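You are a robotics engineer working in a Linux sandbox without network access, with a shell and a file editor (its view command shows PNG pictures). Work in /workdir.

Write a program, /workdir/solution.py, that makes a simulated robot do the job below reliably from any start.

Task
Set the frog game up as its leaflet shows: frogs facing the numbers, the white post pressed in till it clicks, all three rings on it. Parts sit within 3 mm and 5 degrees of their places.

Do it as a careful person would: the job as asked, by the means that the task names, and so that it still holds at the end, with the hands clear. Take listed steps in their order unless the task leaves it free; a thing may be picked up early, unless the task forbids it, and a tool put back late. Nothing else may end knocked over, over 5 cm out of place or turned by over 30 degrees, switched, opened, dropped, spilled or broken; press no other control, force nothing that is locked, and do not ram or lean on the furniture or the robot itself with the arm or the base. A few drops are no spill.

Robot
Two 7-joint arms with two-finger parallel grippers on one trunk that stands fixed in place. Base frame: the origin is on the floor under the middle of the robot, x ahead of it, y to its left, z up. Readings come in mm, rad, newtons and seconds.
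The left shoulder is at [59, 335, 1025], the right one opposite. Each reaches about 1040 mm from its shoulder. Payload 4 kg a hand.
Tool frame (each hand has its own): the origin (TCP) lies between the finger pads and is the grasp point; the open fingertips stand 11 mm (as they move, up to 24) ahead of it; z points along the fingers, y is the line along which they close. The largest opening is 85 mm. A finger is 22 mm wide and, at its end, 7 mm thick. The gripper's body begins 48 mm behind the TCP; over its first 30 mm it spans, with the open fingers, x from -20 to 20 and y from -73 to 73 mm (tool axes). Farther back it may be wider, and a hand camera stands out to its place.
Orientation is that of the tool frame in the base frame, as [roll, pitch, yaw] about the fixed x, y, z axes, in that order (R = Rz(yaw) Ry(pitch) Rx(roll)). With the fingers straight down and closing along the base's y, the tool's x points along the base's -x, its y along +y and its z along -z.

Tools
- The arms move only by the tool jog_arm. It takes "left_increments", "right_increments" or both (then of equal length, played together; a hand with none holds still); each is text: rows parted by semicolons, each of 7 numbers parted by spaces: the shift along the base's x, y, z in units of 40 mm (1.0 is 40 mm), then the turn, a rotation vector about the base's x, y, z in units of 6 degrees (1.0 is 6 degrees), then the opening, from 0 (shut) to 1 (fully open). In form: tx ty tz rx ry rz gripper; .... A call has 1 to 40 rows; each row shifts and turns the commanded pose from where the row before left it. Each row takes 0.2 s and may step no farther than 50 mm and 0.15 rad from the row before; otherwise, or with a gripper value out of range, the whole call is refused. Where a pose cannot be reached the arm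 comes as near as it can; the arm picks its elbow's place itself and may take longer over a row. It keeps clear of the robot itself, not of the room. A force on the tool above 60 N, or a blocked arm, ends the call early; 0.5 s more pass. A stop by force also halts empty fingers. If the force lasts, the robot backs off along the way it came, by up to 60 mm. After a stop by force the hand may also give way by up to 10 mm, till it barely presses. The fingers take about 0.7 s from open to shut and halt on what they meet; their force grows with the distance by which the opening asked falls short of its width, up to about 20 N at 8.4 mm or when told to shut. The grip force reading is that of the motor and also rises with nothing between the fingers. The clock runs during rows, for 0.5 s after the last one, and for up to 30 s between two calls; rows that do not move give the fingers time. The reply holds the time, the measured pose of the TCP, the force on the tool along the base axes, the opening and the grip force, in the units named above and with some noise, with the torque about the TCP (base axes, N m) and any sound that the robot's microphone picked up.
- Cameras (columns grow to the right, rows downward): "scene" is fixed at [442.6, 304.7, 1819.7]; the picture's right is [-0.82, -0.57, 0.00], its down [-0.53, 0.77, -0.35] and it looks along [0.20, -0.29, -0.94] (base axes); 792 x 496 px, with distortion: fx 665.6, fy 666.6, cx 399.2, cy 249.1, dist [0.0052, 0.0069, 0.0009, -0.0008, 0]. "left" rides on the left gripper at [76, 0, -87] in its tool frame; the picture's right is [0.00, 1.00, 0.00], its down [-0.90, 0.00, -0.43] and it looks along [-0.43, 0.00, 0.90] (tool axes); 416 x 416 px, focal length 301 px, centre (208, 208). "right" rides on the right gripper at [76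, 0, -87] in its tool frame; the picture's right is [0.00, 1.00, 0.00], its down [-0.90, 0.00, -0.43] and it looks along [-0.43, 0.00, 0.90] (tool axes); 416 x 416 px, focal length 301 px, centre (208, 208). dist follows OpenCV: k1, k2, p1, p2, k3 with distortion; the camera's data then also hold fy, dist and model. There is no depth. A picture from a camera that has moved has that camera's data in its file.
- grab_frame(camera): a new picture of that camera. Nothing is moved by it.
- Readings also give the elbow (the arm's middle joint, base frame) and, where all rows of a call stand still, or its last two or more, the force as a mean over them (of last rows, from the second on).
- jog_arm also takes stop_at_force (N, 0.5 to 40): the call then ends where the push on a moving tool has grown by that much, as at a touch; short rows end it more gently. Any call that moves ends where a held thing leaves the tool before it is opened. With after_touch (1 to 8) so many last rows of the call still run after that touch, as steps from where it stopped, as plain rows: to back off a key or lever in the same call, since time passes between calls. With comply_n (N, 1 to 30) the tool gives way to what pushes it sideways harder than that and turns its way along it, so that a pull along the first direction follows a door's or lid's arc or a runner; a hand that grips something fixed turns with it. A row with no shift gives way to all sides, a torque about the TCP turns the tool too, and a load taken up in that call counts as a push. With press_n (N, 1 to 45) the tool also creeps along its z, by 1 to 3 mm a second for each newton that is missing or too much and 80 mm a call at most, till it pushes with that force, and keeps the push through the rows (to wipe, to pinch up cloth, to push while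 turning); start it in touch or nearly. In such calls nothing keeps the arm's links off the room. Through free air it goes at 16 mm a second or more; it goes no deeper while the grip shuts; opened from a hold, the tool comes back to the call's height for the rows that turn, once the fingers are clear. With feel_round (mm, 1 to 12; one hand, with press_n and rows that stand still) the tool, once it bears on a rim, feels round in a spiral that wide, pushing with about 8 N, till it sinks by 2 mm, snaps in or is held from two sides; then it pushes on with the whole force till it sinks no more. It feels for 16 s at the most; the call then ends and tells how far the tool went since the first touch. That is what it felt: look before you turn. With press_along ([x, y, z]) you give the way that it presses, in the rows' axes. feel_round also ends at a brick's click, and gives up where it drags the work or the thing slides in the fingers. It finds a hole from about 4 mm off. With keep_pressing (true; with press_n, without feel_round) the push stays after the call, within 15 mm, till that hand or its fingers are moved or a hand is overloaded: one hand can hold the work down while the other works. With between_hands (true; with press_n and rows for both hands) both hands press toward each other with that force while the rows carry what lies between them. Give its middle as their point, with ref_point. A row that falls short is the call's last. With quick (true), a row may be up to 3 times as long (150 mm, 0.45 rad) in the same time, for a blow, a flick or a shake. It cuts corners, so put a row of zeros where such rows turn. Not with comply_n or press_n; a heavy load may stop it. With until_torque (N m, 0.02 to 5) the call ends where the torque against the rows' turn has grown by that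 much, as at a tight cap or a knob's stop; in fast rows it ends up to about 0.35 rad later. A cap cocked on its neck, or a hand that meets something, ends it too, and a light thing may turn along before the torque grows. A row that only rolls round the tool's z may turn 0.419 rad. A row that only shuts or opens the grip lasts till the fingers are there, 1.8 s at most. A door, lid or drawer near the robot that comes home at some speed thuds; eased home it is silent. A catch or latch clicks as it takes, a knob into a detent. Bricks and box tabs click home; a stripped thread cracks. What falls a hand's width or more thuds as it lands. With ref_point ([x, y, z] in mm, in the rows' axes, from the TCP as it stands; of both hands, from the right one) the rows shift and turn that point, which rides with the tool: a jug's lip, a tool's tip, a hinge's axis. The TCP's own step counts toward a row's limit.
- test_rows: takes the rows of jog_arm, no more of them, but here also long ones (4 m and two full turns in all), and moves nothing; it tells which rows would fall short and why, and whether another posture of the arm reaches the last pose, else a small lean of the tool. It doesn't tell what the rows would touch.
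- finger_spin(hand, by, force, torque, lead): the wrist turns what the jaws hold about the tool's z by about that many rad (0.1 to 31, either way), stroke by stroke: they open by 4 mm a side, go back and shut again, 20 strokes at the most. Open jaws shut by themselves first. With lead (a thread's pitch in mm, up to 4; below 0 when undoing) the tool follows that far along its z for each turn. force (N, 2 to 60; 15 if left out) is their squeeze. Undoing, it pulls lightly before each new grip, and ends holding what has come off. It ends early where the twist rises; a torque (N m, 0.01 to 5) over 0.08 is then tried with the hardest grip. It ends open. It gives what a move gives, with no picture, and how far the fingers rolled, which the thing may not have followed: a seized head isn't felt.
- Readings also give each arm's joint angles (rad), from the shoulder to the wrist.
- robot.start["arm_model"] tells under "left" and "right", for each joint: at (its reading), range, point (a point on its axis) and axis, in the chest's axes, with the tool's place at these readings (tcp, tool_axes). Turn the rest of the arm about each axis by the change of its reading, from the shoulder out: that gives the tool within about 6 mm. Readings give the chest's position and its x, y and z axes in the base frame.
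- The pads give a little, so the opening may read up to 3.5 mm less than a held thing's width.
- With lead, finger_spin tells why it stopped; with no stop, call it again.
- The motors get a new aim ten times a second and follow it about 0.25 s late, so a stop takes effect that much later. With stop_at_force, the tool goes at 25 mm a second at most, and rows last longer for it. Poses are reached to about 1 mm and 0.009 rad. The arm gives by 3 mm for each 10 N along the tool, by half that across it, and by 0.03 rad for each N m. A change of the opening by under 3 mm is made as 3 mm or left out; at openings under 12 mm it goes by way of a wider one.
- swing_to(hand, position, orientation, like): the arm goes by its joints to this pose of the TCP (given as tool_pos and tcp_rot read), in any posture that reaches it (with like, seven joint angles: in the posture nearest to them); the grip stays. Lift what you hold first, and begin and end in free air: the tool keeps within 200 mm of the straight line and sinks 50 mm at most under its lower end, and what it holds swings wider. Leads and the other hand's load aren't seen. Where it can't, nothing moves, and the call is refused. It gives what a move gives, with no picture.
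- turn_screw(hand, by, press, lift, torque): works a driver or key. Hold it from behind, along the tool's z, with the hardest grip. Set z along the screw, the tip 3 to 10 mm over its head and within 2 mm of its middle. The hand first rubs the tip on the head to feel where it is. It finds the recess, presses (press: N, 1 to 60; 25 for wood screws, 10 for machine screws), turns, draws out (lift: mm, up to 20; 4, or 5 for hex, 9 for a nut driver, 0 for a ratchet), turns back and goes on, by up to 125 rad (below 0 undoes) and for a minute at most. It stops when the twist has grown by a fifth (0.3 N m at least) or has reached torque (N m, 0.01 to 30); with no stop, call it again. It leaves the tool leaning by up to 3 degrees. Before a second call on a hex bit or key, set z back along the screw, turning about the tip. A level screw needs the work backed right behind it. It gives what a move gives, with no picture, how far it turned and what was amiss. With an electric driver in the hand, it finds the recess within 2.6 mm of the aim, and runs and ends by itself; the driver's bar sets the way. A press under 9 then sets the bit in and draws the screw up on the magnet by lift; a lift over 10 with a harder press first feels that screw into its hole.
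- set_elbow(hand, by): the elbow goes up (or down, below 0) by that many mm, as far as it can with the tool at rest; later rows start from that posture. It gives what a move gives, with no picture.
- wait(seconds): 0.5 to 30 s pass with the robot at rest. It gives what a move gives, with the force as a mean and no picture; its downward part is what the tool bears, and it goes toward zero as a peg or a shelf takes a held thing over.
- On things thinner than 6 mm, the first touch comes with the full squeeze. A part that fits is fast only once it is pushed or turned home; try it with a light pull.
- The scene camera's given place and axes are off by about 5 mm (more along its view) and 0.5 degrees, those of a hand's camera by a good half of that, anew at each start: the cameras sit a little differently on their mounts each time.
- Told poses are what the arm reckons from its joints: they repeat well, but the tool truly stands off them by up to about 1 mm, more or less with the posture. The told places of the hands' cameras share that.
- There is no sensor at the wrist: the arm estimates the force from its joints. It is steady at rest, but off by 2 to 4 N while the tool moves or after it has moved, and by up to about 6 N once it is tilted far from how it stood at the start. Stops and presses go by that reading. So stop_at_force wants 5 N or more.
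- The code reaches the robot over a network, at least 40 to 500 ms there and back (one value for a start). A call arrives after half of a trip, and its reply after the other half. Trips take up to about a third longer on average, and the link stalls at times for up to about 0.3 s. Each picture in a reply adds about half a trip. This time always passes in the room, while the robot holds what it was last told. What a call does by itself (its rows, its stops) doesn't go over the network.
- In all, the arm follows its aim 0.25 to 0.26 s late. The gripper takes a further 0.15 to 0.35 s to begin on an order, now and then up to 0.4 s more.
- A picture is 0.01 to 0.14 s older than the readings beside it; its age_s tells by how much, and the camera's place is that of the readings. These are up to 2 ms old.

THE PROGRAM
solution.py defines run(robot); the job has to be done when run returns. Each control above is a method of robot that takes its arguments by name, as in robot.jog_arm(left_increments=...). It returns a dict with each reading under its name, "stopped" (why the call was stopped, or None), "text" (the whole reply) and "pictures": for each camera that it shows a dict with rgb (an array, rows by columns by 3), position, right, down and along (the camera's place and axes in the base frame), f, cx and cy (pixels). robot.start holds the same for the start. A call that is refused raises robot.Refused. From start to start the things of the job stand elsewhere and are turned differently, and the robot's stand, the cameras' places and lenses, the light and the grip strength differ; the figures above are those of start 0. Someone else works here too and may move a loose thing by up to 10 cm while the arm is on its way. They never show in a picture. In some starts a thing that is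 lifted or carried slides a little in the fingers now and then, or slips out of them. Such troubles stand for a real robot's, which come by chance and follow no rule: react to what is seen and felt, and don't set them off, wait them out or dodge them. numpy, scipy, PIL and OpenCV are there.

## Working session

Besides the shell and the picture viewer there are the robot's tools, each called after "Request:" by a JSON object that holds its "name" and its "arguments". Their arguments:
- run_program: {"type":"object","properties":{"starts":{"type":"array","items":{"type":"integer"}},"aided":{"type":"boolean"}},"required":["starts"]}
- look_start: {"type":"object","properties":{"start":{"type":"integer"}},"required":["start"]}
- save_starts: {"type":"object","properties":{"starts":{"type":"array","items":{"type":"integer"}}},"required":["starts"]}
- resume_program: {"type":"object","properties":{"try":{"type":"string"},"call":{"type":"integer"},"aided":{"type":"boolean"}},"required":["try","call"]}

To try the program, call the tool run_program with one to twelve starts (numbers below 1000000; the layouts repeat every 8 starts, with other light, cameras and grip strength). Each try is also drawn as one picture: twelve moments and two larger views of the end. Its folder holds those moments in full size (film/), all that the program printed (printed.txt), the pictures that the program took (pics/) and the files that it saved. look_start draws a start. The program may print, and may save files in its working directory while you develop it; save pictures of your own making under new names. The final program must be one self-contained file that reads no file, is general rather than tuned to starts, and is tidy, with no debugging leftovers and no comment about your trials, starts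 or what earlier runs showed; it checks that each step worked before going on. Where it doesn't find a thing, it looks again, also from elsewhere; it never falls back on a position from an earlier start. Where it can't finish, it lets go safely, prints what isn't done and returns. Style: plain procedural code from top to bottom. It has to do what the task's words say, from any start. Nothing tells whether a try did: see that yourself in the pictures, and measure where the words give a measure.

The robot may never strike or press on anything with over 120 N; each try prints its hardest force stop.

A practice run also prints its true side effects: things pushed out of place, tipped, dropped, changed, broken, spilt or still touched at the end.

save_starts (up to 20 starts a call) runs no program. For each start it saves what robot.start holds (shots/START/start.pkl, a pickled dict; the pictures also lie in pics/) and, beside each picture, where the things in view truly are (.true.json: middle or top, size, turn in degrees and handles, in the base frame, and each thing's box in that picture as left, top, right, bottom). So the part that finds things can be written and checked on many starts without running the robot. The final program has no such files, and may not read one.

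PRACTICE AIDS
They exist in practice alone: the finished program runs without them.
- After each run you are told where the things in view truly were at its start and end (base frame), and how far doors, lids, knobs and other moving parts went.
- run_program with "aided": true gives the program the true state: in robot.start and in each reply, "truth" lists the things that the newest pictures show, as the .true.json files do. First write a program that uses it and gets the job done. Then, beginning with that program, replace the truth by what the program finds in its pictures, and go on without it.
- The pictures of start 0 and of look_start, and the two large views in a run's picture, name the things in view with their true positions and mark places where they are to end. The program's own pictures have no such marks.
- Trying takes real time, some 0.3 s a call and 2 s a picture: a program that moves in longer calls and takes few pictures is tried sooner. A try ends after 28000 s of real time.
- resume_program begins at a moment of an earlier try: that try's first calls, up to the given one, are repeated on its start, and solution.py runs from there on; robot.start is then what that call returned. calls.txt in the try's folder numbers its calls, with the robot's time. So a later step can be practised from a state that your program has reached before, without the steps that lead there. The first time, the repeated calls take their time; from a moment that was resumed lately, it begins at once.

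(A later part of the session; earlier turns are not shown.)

```bash
cd /workdir && cat src/30_arms.py src/40_vision.py
```

```text
# ---------------------------------------------------------------- the arms and their room

SIDE = {"left": 1, "right": -1}
OTHER = {"left": "right", "right": "left"}
UPPER_ARM, FOREARM, WRIST_TO_TCP = 421, 314, 309.5
FULL_REACH = 728
WIDE_OPEN = 85
EASY_POSTURE = [-0.18, 0.21, 0, 1.8, 0, 0.79, 0.16]
FINGERS_DOWN = np.diag([-1.0, 1, -1, 1])
LENS = frame((76, 0, -87), pitch=-25.5) @ frame(yaw=90)
FAR_LIMIT = 878  # the work area ends here; the leaflets stand beyond it
MAP_CORNER, MAP_SIZE = np.array([300, -700]), np.array([700, 1400])


def tool_pose(job, hand):
    roll, pitch, yaw = np.degrees(job["now"][f"{hand}_tcp_rot"])
    return frame(job["now"][f"{hand}_tool_pos"], yaw, pitch, roll)


def finger_reach(opening):
    """How far the fingertips stand ahead of the TCP."""
    return np.sqrt(57.5 ** 2 - (opening / 2 - 5.7) ** 2) - 33


@lru_cache(None)
def hand_solids(opening):
    """The fingers, then the gripper's body, its cameras and the wrist, in the tool's frame."""
    tip, pad = finger_reach(opening), opening / 2
    solids = []
    for side in (1, -1):
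        link = [(pad + 7, tip - 8), (pad + 13, tip - 8), (pad + 31, tip - 51), (pad + 7, tip - 45)]
        solids += [block((-11, 11), (side * pad, side * (pad + 7.5)), (tip - 37.5, tip)),
                   plate(np.array(link) * (side, 1), (-11, 11))]
    for side in (1, -1):
        knuckle = [(pad + 1, tip - 40), (pad + 31, tip - 51), (73, -70), (60, -95), (8, -80)]
        solids.append(plate(np.array(knuckle) * (side, 1), (-20, 20)))
    return solids + [
        block((-20, 20), (-38, 38), (-80, -48)), turned([(39, -63), (39, -145)], circle(12)),
        block((68, 96), (-14, 14), (-112, -84)), block((-58, -35), (-14, 14), (-118, -85)),
        block((0, 83), (-48, 48), (-166, -142)), turned([(47, -142), (47, -355)], circle(12))]


@lru_cache(None)
def hand_skin(opening):
    solids = hand_solids(opening)
    return np.vstack([skin(solids[:4], 2.5), skin(solids[4:], 9)])


@lru_cache(None)
def part_skin(kind):
    return skin(KINDS[kind]["solids"], 5)


def posture(job, hand, poses):
    """Estimates the arm for tool poses: reach, bend and roll of the wrist, elbow, wrist."""
    shoulder = job["shoulder"][hand]
    across, along = poses[..., :3, 1], poses[..., :3, 2]
    wrist = poses[..., :3, 3] - WRIST_TO_TCP * along
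    reach = norm(wrist - shoulder, axis=-1)
    span = np.clip(reach, 150, UPPER_ARM + FOREARM - 1)[..., None]
    ahead = unit(wrist - shoulder)
    outward = np.array([0, 0.08 * SIDE[hand], 1])
    outward = unit(outward - ahead * dot(ahead, outward)[..., None])
    foot = (UPPER_ARM ** 2 - FOREARM ** 2 + span ** 2) / (2 * span)
    elbow = shoulder + ahead * foot + outward * np.sqrt(np.maximum(UPPER_ARM ** 2 - foot ** 2, 0))
    forearm, hinge = unit(wrist - elbow), np.cross(ahead, outward)
    hinge = hinge - (dot(hinge, along) / (1 + dot(forearm, along)))[..., None] * (forearm + along)
    roll = np.degrees(np.arctan2(dot(np.cross(hinge, across), along), dot(hinge, across)))
    return reach, angle_between(forearm, along), SIDE[hand] * roll, elbow, wrist


def strain(job, hand, poses):
    """How awkward tool poses are for an arm; infinite where it can't take them."""
    reach, bend, roll, elbow, wrist = posture(job, hand, poses)
    level = unit((wrist - elbow) * (1, 1, 0))
    dip = np.degrees(np.arctan2(dot(poses[..., :3, 2], level), -poses[..., 2, 2]))
    dip = angle_between(wrist - elbow, -UP) - dip
    cost = (3 * ramp(reach, 680, FULL_REACH) ** 2 + 4 * ramp(reach, 460, 350)
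            + 2 * ramp(dip, 30, -30) + ramp(bend, 95, 112) + 2 * (roll / 140) ** 4)
    return np.where((reach < FULL_REACH) & (reach > 350) & (bend < 112) & (abs(roll) < 145),
                    cost, np.inf)


def arm_gap(job, hand, pose):
    """The gap between this arm at a tool pose and the other arm as it stands."""
    centres, radii = [], []
    for arm, tool in ((hand, pose), (OTHER[hand], tool_pose(job, OTHER[hand]))):
        _, _, _, elbow, wrist = posture(job, arm, tool)
        balls = [(0, 0, 0), (0, 0, -70), (15, 0, -150), (0, 0, -230), (82, 0, -98)]
        centres.append(np.vstack([apply(tool, balls), np.linspace(wrist, elbow, 5)]))
        half = max(job["opening"][arm], job["now"][f"{arm}_gripper_width"]) / 2
        radii.append(np.array([half + 20, 75, 80, 55, 25, 60, 60, 60, 65, 70]))
    return (norm(centres[0][:, None] - centres[1], axis=-1) - radii[0][:, None] - radii[1]).min()


def relief(job, solids):
    """The heights of the table and the solids on it, one cell a mm."""
    heights = np.full(MAP_SIZE, job["table"], np.float32)
    for corners, planes in solids:
        low = np.clip(np.floor(corners.min(0)[:2] - MAP_CORNER), 0, MAP_SIZE).astype(int)
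        high = np.clip(np.ceil(corners.max(0)[:2] - MAP_CORNER) + 1, 0, MAP_SIZE).astype(int)
        cells = np.dstack(np.mgrid[low[0]:high[0], low[1]:high[1]]) + MAP_CORNER
        rise = np.where(abs(planes[:, 2]) < 1e-4, 1e-4, planes[:, 2])
        levels = -(cells @ planes[:, :2].T + planes[:, 3]) / rise
        top, bottom = levels[..., rise > 0].min(-1), levels[..., rise < 0].max(-1)
        patch = heights[low[0]:high[0], low[1]:high[1]]
        np.maximum(patch, np.where(top >= bottom, top, 0), out=patch)
    return heights


def widened(heights, margin):
    return cv2.dilate(heights, cv2.getStructuringElement(cv2.MORPH_ELLIPSE, (2 * margin + 1,) * 2))


def cells_of(points):
    return tuple(np.clip(np.round(points[:, :2] - MAP_CORNER).astype(int), 0, MAP_SIZE - 1).T)


def headroom(heights, pose, points):
    """How far the points, carried by the pose, stay above the relief."""
    points = apply(pose, points)
    return (points[:, 2] - heights[cells_of(points)]).min()


def overhang(job, pose, points):
    """How far the points reach in among the leaflets; the game's own, on the left, leans back."""
    x, y, z = apply(pose, points).T
    return max((x - 0.5 * (z - job["table"]) * ramp(y, 10, 40)).max() - FAR_LIMIT, 0)


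def clear(job, heights, pose, points, gap):
    return headroom(heights, pose, points) > gap and overhang(job, pose, points) == 0


def held_names(job):
    return [name for name, _ in job["held"].values()]


def standing(job):
    return [name for name in job["poses"] if name not in held_names(job)]


def note(job, reply):
    """Takes in a move's readings: the post's click, and a held part's pose or its loss."""
    job["now"] = reply
    job["clicked"] |= "post" in {*job["seated"], *held_names(job)} and "snap" in reply["text"]
    for hand, (name, in_hand) in job["held"].items():
        put_at(job, name, tool_pose(job, hand) @ in_hand)
        if reply[f"{hand}_gripper_width"] < job["way"]["width"] - 5:
            del job["held"][hand]
            forget(job, name)
            raise RuntimeError(f"the {name} slipped out of the fingers")
    return reply["stopped"]


def follow(job, hand, poses, **options):
    """Takes the tool through the poses, a row each. Returns why it stopped early, if it did."""
    poses = np.array([tool_pose(job, hand), *poses])
    turns = Rotation.from_matrix(poses[1:, :3, :3] @ poses[:-1, :3, :3].transpose(0, 2, 1))
    rows = np.c_[np.diff(poses[:, :3, 3], axis=0) / 40, turns.as_rotvec(degrees=True) / 6,
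                 np.full(len(turns), job["opening"][hand] / WIDE_OPEN)]
    for first in range(0, len(rows), 40):
        text = "; ".join(" ".join(f"{v:.5f}" for v in row) for row in rows[first:first + 40])
        stopped = note(job, job["robot"].jog_arm(**{f"{hand}_increments": text}, **options))
        if stopped:
            return stopped
    return None


def stay(job, hand, rows, **options):
    return follow(job, hand, [tool_pose(job, hand)] * rows, **options)


def set_opening(job, hand, opening):
    job["opening"][hand] = min(opening, WIDE_OPEN)
    stay(job, hand, 5)
    return job["now"][f"{hand}_gripper_width"]


def backed(pose, distance):
    """A tool pose, drawn back along the pads' faces as steeply upward as they allow."""
    return shifted(pose, distance * unit(UP - pose[2, 1] * pose[:3, 1]))


def line(start, goal, step):
    change = difference(start, goal)
    count = int(max(norm(change[:3]) / step, norm(change[3:]) / min(step / 2, 5))) + 1
    return [nudged(start, change * (i + 1) / count) for i in range(count)]


def slide(job, hand, goal, step, **options):
    """Moves the tool straight to the goal."""
    return follow(job, hand, line(tool_pose(job, hand), goal, step) + [goal], **options)


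def lean_and_spin(hand, pose, roll):
    """Splits a tool's orientation into a lean off the vertical and a spin that suits the roll."""
    lean = unit(np.cross(-UP, pose[:3, 2])) * angle_between(-UP, pose[:3, 2])
    erect = Rotation.from_rotvec(-lean, degrees=True).as_matrix() @ (pose @ FINGERS_DOWN)[:3, :3]
    spin, about = heading(erect), SIDE[hand] * (180 - roll)
    return np.r_[lean[:2], about + (spin - about + 180) % 360 - 180]


def drawn_in(job, hand, pose, points):
    """The pose, moved level toward the robot as far as the reach and the far limit demand."""
    pose = shifted(pose, (-overhang(job, pose, points), 0, 0))
    arm = posture(job, hand, pose)[4] - job["shoulder"][hand]
    excess = norm(arm[:2]) - np.sqrt(max(FULL_REACH ** 2 - arm[2] ** 2, 0))
    return shifted(pose, -max(excess, 0) * unit(arm * (1, 1, 0)))


def route(job, hand, goal):
    """Poses that lead up, over whatever is in the way, and down to the goal."""
    start = tool_pose(job, hand)
    roll = np.degrees(job["now"][f"{hand}_joint angles"])[[4, 6]].sum()
    first = np.r_[start[:3, 3], lean_and_spin(hand, start, roll)]
    last = np.r_[goal[:3, 3], lean_and_spin(hand, goal, posture(job, hand, goal)[2])]
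    count = 2 * int(max(norm((last - first)[:3]) / 24, norm((last - first)[3:]) / 5)) + 3
    across = np.array([nudged(frame(v[:3]), np.r_[0, 0, 0, v[3:5], 0]) @ frame(yaw=v[5])
                       for v in np.linspace(first, last, count)]) @ FINGERS_DOWN

    points = hand_skin(int(job["now"][f"{hand}_gripper_width"]))
    name, in_hand = job["held"].get(hand, (None, None))
    if name:
        points = np.vstack([points, apply(in_hand, part_skin(kind_of(name)))])
    heights = widened(relief(job, solids_of(job, set(job["poses"]) - {name})), 11)
    for _ in range(3):
        lacking = np.array([18 - headroom(heights, pose, points) for pose in across])
        needed = maximum_filter1d(np.where(lacking > 0, across[:, 2, 3] + lacking, 0), 5)
        levels = np.maximum(across[:, 2, 3], needed)
        across[:, 2, 3] = np.minimum(np.maximum.accumulate(levels),
                                     np.maximum.accumulate(levels[::-1])[::-1])
        across = np.array([drawn_in(job, hand, pose, points) for pose in across])

    up = line(start, raised(start, across[0, 2, 3] - start[2, 3]), 12)
    down = line(goal, raised(goal, across[-1, 2, 3] - goal[2, 3]), 12)[::-1]
    path = [start]
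    for pose in [*up, *across[::2], down[0], *down]:
        path += line(path[-1], drawn_in(job, hand, pose, points), 35)
    return path[1:] + [goal, goal]


def travel(job, hand, goal, leeway=(3, 1.5)):
    """Takes a hand through free air to the goal, with the other arm out of its way."""
    for failed in range(3):
        if failed == 2 or (hand not in job["held"] and (failed or wound_up(job, hand))):
            withdraw(job, hand)
        path = route(job, hand, goal)
        if OTHER[hand] not in job["held"] and min(arm_gap(job, hand, pose) for pose in path) < 60:
            withdraw(job, OTHER[hand])
        stopped = follow(job, hand, path)
        if close(tool_pose(job, hand), goal, *leeway):
            return
        if stopped:
            break
    raise RuntimeError(f"the {hand} hand did not get through ({stopped})")


def wound_up(job, hand):
    _, _, swivel, _, twist, _, _ = np.degrees(job["now"][f"{hand}_joint angles"])
    return abs(swivel) > 55 or abs(twist) > 80


def withdraw(job, hand):
    """Takes a hand back to its own side, and its arm to an easy posture."""
    goal = frame((520, 400 * SIDE[hand], job["table"] + 270), 180, 20) @ FINGERS_DOWN
    if not close(tool_pose(job, hand), goal, 20, 10):
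        follow(job, hand, route(job, hand, goal))
    unease = abs(np.subtract(job["now"][f"{hand}_joint angles"], EASY_POSTURE)).max()
    if unease > 0.6 and (hand not in job["held"] or wound_up(job, hand)):
        try:
            note(job, job["robot"].swing_to(
                hand=hand, position=goal[:3, 3].tolist(), like=EASY_POSTURE,
                orientation=Rotation.from_matrix(goal[:3, :3]).as_euler("xyz").tolist()))
        except job["robot"].Refused:
            note(job, job["robot"].set_elbow(hand=hand, by=150))


# ---------------------------------------------------------------- seeing

WOOD = np.array([190, 148, 106])
LENS_LEEWAY = (3, 3, 3, 0.3, 0.3, 0.3)
VIEW_LEEWAY = (0.4, 0.4, 0.4, 0.06, 0.06, 0.06)
ON_TABLE = (4, 4, 0.3, 0.05, 0.05, 4)
ASKEW = (3, 3, 3, 3, 3, 3)
FALLEN = (6, 6, 4, 15, 15, 15)


def take_view(job, hand):
    """A hand camera's picture in standard colours, with the camera's pose and the hands in it."""
    picture = job["robot"].grab_frame(camera=hand)["pictures"][hand]
    rgb, focus = picture["rgb"].astype(np.float32), picture["f"]
    centre = np.array([picture["cx"], picture["cy"]]) - 0.5
    if "dist" in picture:
        optics = np.array([[focus, 0, centre[0]], [0, picture["fy"], centre[1]], [0, 0, 1]])
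        ideal = np.array([[focus, 0, centre[0]], [0, focus, centre[1]], [0, 0, 1]])
        rgb = cv2.undistort(rgb, optics, np.array(picture["dist"]), None, ideal)
    if hand not in job["gains"]:
        job["gains"][hand] = wood_gains(rgb)
    rgb = rgb * job["gains"][hand]
    told = frame(picture["position"])
    axes = np.c_[picture["right"], picture["down"], picture["along"]]
    told[:3, :3] = Rotation.from_matrix(axes).as_matrix()
    hands = []
    for arm in SIDE:
        solids = hand_solids(int(job["now"][f"{arm}_gripper_width"]))
        hands += placed(tool_pose(job, arm), solids[:6] if arm == hand else solids)
    return dict(hand=hand, told=told, camera=told @ job["lenses"][hand], focus=focus,
                centre=centre, hands=hands, rgb=cv2.GaussianBlur(rgb, (0, 0), 0.6),
                light=cv2.GaussianBlur((rgb / 255) ** 2.2, (0, 0), 0.6))


def wood_gains(rgb):
    """Channel gains that give the table top its standard colour."""
    pixels = rgb.reshape(-1, 3) + 1
    green, blue = pixels[:, 1] / pixels[:, 0], pixels[:, 2] / pixels[:, 0]
    wooden = (abs(green - 0.78) < 0.15) & (abs(blue - 0.56) < 0.22) & (pixels[:, 0] > 60)
    return (WOOD / np.median(pixels[wooden], axis=0)).astype(np.float32)


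def likeness(rgb, colour):
    """How green, red, blue, white or brass each pixel is, from 0 to 1."""
    red, green, blue = np.moveaxis(rgb + 6, -1, 0)
    if colour == "green":
        return ramp(green / red, 1.0, 1.25) * ramp(green / blue, 1.0, 1.1) * ramp(green, 35, 55)
    if colour == "red":
        return ramp((red - green - 1.5 * np.maximum(green - blue, 0)) / (red + 30), 0.1, 0.22)
    if colour == "blue":
        return ramp((blue - red) / (blue + 30), 0.04, 0.18) * ramp(blue / green, 1.0, 1.15)
    if colour == "white":
        return ramp(blue / red, 0.72, 0.88) * ramp(green / red, 1.2, 1.08) * ramp(green, 70, 110)
    deep = ramp(blue / np.maximum(red, green), 0.42, 0.3) * ramp(green / red, 0.52, 0.62)
    gleaming = ramp(green - blue - 1.2 * abs(red - green), 16, 32)
    return np.maximum(deep, gleaming) * ramp(green / red, 1.6, 1.3)


def colour_map(view, colour):
    if colour not in view:
        view[colour] = likeness(view["rgb"], colour).astype(np.float32)
    return view[colour]


def edge_map(view, blur):
    """For each pixel, the cosine and sine of twice an edge's direction, fading where it is weak."""
    if ("edges", blur) not in view:
        down, right = np.gradient(np.log(view["rgb"] + 30), axis=(0, 1))
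        sums = np.dstack([dot(right, right), dot(down, down), dot(right, down)])
        xx, yy, xy = cv2.split(cv2.GaussianBlur(sums.astype(np.float32), (0, 0), blur))
        view["edges", blur] = np.dstack([xx - yy, 2 * xy]) / (xx + yy + 0.004 / blur)[..., None]
    return view["edges", blur]


def edge_strength(view, blur, pixels, normals):
    """Near 1 where the picture has an edge across the normal."""
    doubled = np.stack([normals[..., 0] ** 2 - normals[..., 1] ** 2, 2 * normals.prod(-1)], -1)
    return dot(sample(edge_map(view, blur), pixels), doubled)


def sample(image, pixels):
    pixels = pixels.astype(np.float32)
    return cv2.remap(image, pixels[..., 0], pixels[..., 1], cv2.INTER_LINEAR,
                     borderMode=cv2.BORDER_REPLICATE)


def project(view, points):
    local = (points - view["camera"][:3, 3]) @ view["camera"][:3, :3]
    return local[..., :2] / np.maximum(local[..., 2:], 5) * view["focus"] + view["centre"]


def unproject(view, pixels, height):
    """Where the rays through the pixels meet a level plane."""
    rays = np.c_[(pixels - view["centre"]) / view["focus"], np.ones(len(pixels))]
    rays, eye = rays @ view["camera"][:3, :3].T, view["camera"][:3, 3]
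    return eye + rays * ((height - eye[2]) / rays[:, 2:])


def in_picture(view, pixels, border):
    return np.all((pixels > border) & (pixels < np.array(view["rgb"].shape[1::-1]) - border), -1)


def hidden(eye, points, solids, margin=1.5):
    """Which points lie in or behind the solids, as seen from the eye."""
    behind = np.zeros(len(points), bool)
    for _, planes in solids:
        rate = (points - eye) @ planes[:, :3].T + 1e-9
        when = (margin - planes[:, :3] @ eye - planes[:, 3]) / rate
        behind |= (np.where(rate < 0, when, 0).max(1, initial=0)
                   < np.where(rate > 0, when, 1).min(1, initial=1))
    return behind


def blockers(job, view, name, pose):
    """The solids that may hide a thing near the pose in this view."""
    solids = view["hands"] + solids_of(job, [other for other in job["poses"] if other != name])
    if name == "box":
        return solids + placed(pose, facts(name)["solids"][1:])
    middle, radius = size_of(name)
    eye = view["camera"][:3, 3]
    sight = apply(pose, middle) - eye
    near = []
    for corners, planes in solids:
        centre = corners.mean(0)
        nearest = eye + sight * np.clip((centre - eye) @ sight / (sight @ sight), 0, 1)
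        if norm(centre - nearest) < radius + 25 + norm(corners - centre, axis=1).max():
            near.append((corners, planes))
    return near


def silhouette(view, solids):
    """Points along the outline of the solids taken together, and the picture's outward normals."""
    cover = np.zeros(2 * np.array(view["rgb"].shape[:2]), np.uint8)
    points, normals = [], []
    for corners, _ in solids:
        flat = project(view, corners)
        tails = cv2.convexHull(flat.astype(np.float32), returnPoints=False).ravel()
        heads = np.roll(tails, -1)
        cv2.fillConvexPoly(cover, np.round(flat[tails] * 32).astype(np.int32), 1, shift=4)
        edges = flat[heads] - flat[tails]
        lengths = norm(edges, axis=1) + 1e-9
        ends = np.cumsum(lengths)
        marks = np.arange(1, ends[-1], 2)
        edge = np.searchsorted(ends, marks)
        share = ((ends[edge] - marks) / lengths[edge])[:, None]
        points.append(corners[tails[edge]] * share + corners[heads[edge]] * (1 - share))
        normals.append(unit(edges[edge, ::-1] * (1, -1)))
    points, normals = np.vstack(points), np.vstack(normals)
    outer = np.ones(len(points), bool)
    for distance in (1, 2.5):
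        cells = np.round(2 * (project(view, points) + distance * normals)).astype(int)
        cells = np.clip(cells, 0, np.array(cover.shape[::-1]) - 1)
        outer &= cover[cells[:, 1], cells[:, 0]] == 0
    return points[outer], normals[outer]


def creases(view, solids):
    """Points along the first solid's edges between two faces in sight, and their normals."""
    eye, (corners, planes) = view["camera"][:3, 3], solids[0]
    facing = planes[unit(eye - corners.mean(0)) @ planes[:, :3].T > 0.08]
    touching = (abs(facing[:, :3] @ corners.T + facing[:, 3:]) < 0.05).astype(int)
    points, normals = [np.zeros((0, 3))], [np.zeros((0, 2))]
    for pair in np.argwhere(np.triu(touching.T @ touching, 1) > 1):
        edge = np.diff(project(view, corners[pair]), axis=0)[0]
        points.append(np.linspace(*corners[pair], int(norm(edge) / 2) + 2)[1:-1])
        normals.append(np.tile(unit(edge[::-1] * (1, -1)), (len(points[-1]), 1)))
    seen = ~hidden(eye, np.vstack(points), solids[1:], 0)
    return np.vstack(points)[seen], np.vstack(normals)[seen]


def outline(view, name, pose, in_front):
    """The visible edges of a thing at a pose: points, their pixels and outward normals."""
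    if name == "box":
        points = apply(pose, RIMS[0])
        along = np.cross(UP, RIMS[1]) @ pose[:3, :3].T
        tangents = project(view, points + 0.2 * along) - project(view, points)
        normals = unit(tangents[:, ::-1] * (-1, 1))
    else:
        solids = placed(pose, facts(name)["solids"])
        points, normals = silhouette(view, solids)
        if facts(name).get("faceted"):
            inner = creases(view, placed(pose, facets_of(name)))
            points, normals = map(np.vstack, zip((points, normals), inner))
    pixels = project(view, points)
    seen = in_picture(view, pixels, 5) & ~hidden(view["camera"][:3, 3], points, in_front)
    return points[seen], pixels[seen], normals[seen]


def find_edges(view, name, pixels, normals, reach):
    """How far along its normal the picture's edge lies from each pixel, and if one is there."""
    steps = np.arange(-reach - 3, reach + 3.01, 0.25)
    spots = pixels[:, None] + steps[:, None] * normals[:, None]
    rgb, light = sample(view["rgb"], spots), sample(view["light"], spots)
    colour = sample(colour_map(view, facts(name)["colour"]), spots)
    offsets = steps[12:-12]
    slope = norm(rgb[:, 10:-14] - rgb[:, 14:-10], axis=-1)
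    if name == "box":
        darker = rgb[:, 18:-6, 1] < rgb[:, 6:-18, 1]
        gate = colour[:, 6:-18] * np.maximum(darker, 1 - colour[:, 18:-6])
    else:
        gate = 0.3 + colour[:, 4:-20] * (1 - colour[:, 22:-2])
    gate *= edge_strength(view, 1, spots[:, 12:-12], normals[:, None]) > 0.3
    peak = (slope >= np.roll(slope, 1, 1)) & (slope >= np.roll(slope, -1, 1))
    peak[:, [0, -1]] = False
    merit = np.sqrt(slope) * gate * peak * np.exp(-(offsets / reach) ** 2)

    # Blur mixes light, not pixel values, so the edge's middle is sought in linear light.
    around = np.clip(merit.argmax(1)[:, None] + np.arange(-6, 7), 0, len(offsets) - 1)
    weight = np.take_along_axis(norm(light[:, 10:-14] - light[:, 14:-10], axis=-1), around, 1)
    weight = np.maximum(weight - 0.6 * weight.max(1, keepdims=True), 0) + 1e-12
    return dot(offsets[around], weight) / weight.sum(1), merit.max(1) > 0.8


def pull(points, gradients):
    """How residuals change with a shift and a turn of the frame that the points are given in."""
    return np.c_[gradients, np.radians(np.cross(points, gradients))]


def pivot_of(job, name):
    """The frame in which a thing is free to move: the tool that holds it, or else a level one."""
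    for hand, (held, _) in job["held"].items():
        if held == name:
            return tool_pose(job, hand)
    return frame(job["poses"][name][:3, 3])


def fit(job, views, leeway, reaches=(6, 4, 3, 2, 2)):
    """Adjusts poses till the outlines lie on the pictures' edges.

    `leeway` names the things (or hands, for their lenses) that may move and tells by about how
    much. Each camera may stand a little off too, but not the one that rides with a held part.
    """
    keys = list(leeway) + list(range(len(views)))
    slack = [np.multiply(VIEW_LEEWAY, 0.01 if view["hand"] in job["held"] else 1) for view in views]
    firmness = 1 / np.concatenate(list(leeway.values()) + slack) ** 2
    names = [key for key in leeway if key not in SIDE]
    pivots = {name: pivot_of(job, name) for name in names}
    firsts = {name: inv(pivots[name]) @ job["poses"][name] for name in names}
    lenses = dict(job["lenses"])
    in_front = {(i, name): blockers(job, view, name, job["poses"][name])
                for i, view in enumerate(views) for name in names}
    change = np.zeros((len(keys), 6))
    for reach in reaches:
        rows, misses, weights = [np.zeros((0, change.size))], [[]], [[]]
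        for (index, name), solids in in_front.items():
            view = views[index]
            points, pixels, normals = outline(view, name, job["poses"][name], solids)
            if len(points) < 5:
                continue
            offsets, found = find_edges(view, name, pixels, normals, reach)
            local = apply(inv(view["camera"]), points)
            gradient = np.c_[normals, -dot(normals, local[:, :2]) / local[:, 2]]
            gradient *= view["focus"] / local[:, 2:]
            turn = view["camera"][:3, :3].T @ pivots[name][:3, :3]
            row = np.zeros((len(points), len(keys), 6))
            row[:, keys.index(name)] = pull(apply(inv(pivots[name]), points), gradient @ turn)
            for key in {index, view["hand"]} & set(keys):
                row[:, keys.index(key)] = -pull(local, gradient)
            rows.append(row[found].reshape(-1, change.size))
            misses.append(offsets[found])
            weights.append(np.full(found.sum(), 4.0 if name == "box" else 1.0))
        rows, misses, weights = np.vstack(rows), np.concatenate(misses), np.concatenate(weights)
        step = np.zeros(change.size)
        for width in (1, 0.5, 0.25, 0.25):
            trusted = rows.T * (weights / (1 + ((misses - rows @ step) / (width * reach)) ** 2))
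            step = np.linalg.solve(trusted @ rows + np.diag(firmness),
                                   trusted @ misses - firmness * change.ravel())
        change += step.reshape(-1, 6)
        for key, own in zip(keys, change):
            if key in names:
                put_at(job, key, nudged(pivots[key], own) @ firsts[key])
            elif key in SIDE:
                job["lenses"][key] = nudged(lenses[key], own)
            else:
                view = views[key]
                view["camera"] = nudged(view["told"] @ job["lenses"][view["hand"]], own)


def agreement(view, name, pose, in_front, shifts, step):
    """For each shift of a pose, the sum over its outline of how well edges and colour fit."""
    points, _, normals = outline(view, name, pose, in_front)
    if len(points) < 5:
        return np.zeros(len(shifts)), 0
    few = slice(None, None, len(points) // 80 + 1)
    spots, normals = project(view, points[few] + shifts[:, None]), normals[few]
    distance = norm(points.mean(0) - view["camera"][:3, 3])
    blur = int(np.clip(round(0.5 * step * view["focus"] / distance), 1, 3))
    colour, across = colour_map(view, facts(name)["colour"]), normals * (blur + 1)
    contrast = sample(colour, spots - across) - sample(colour, spots + across)
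    fits = 0.7 * edge_strength(view, blur, spots, normals) + 0.3 * contrast
    return fits.mean(1) * len(points), len(points)


def scan(job, views, name, around, span, step, turns, plane=None):
    """The best pose on a grid about a pose, and its score from 0 to 1.

    The grid and the turns lie in the x-y plane of the frame `plane`, or else are level.
    """
    plane = frame(around[:3, 3]) if plane is None else plane
    offsets = np.arange(-round(span / step), round(span / step) + 1) * step
    shifts = np.array(list(product(offsets, offsets, [0]))) @ plane[:3, :3].T
    in_front = [blockers(job, view, name, around) for view in views]
    best = (-1, around)
    for turn in turns:
        pose = plane @ frame(yaw=turn) @ inv(plane) @ around
        sums, counts = zip(*(agreement(view, name, pose, solids, shifts, step)
                             for view, solids in zip(views, in_front)))
        scores = sum(sums) / max(sum(counts), 30)
        if scores.max() > best[0]:
            best = (scores.max(), shifted(pose, shifts[scores.argmax()]))
    return best


def best_of(finds):
    return max(finds, key=lambda find: find[0])


def score(job, views, name):
    return scan(job, views, name, job["poses"][name], 0, 1, [0])[0]


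def share_seen(job, view, name, pose):
    """How much of a thing at a pose the view shows, from 0 to 1."""
    points = apply(pose, part_skin(kind_of(name)))
    points = points[points[:, 2] >= np.median(points[:, 2]) - 1]
    points = points[::len(points) // 60 + 1]
    behind = hidden(view["camera"][:3, 3], points, blockers(job, view, name, pose), 0)
    return np.mean(in_picture(view, project(view, points), 5) & ~behind)


def showing(job, views, name, pose):
    """The views that show a good share of a thing at a pose, the best first."""
    shares = [share_seen(job, view, name, pose) for view in views]
    return [views[i] for i in np.argsort(shares, kind="stable")[::-1] if shares[i] > 0.35]
```

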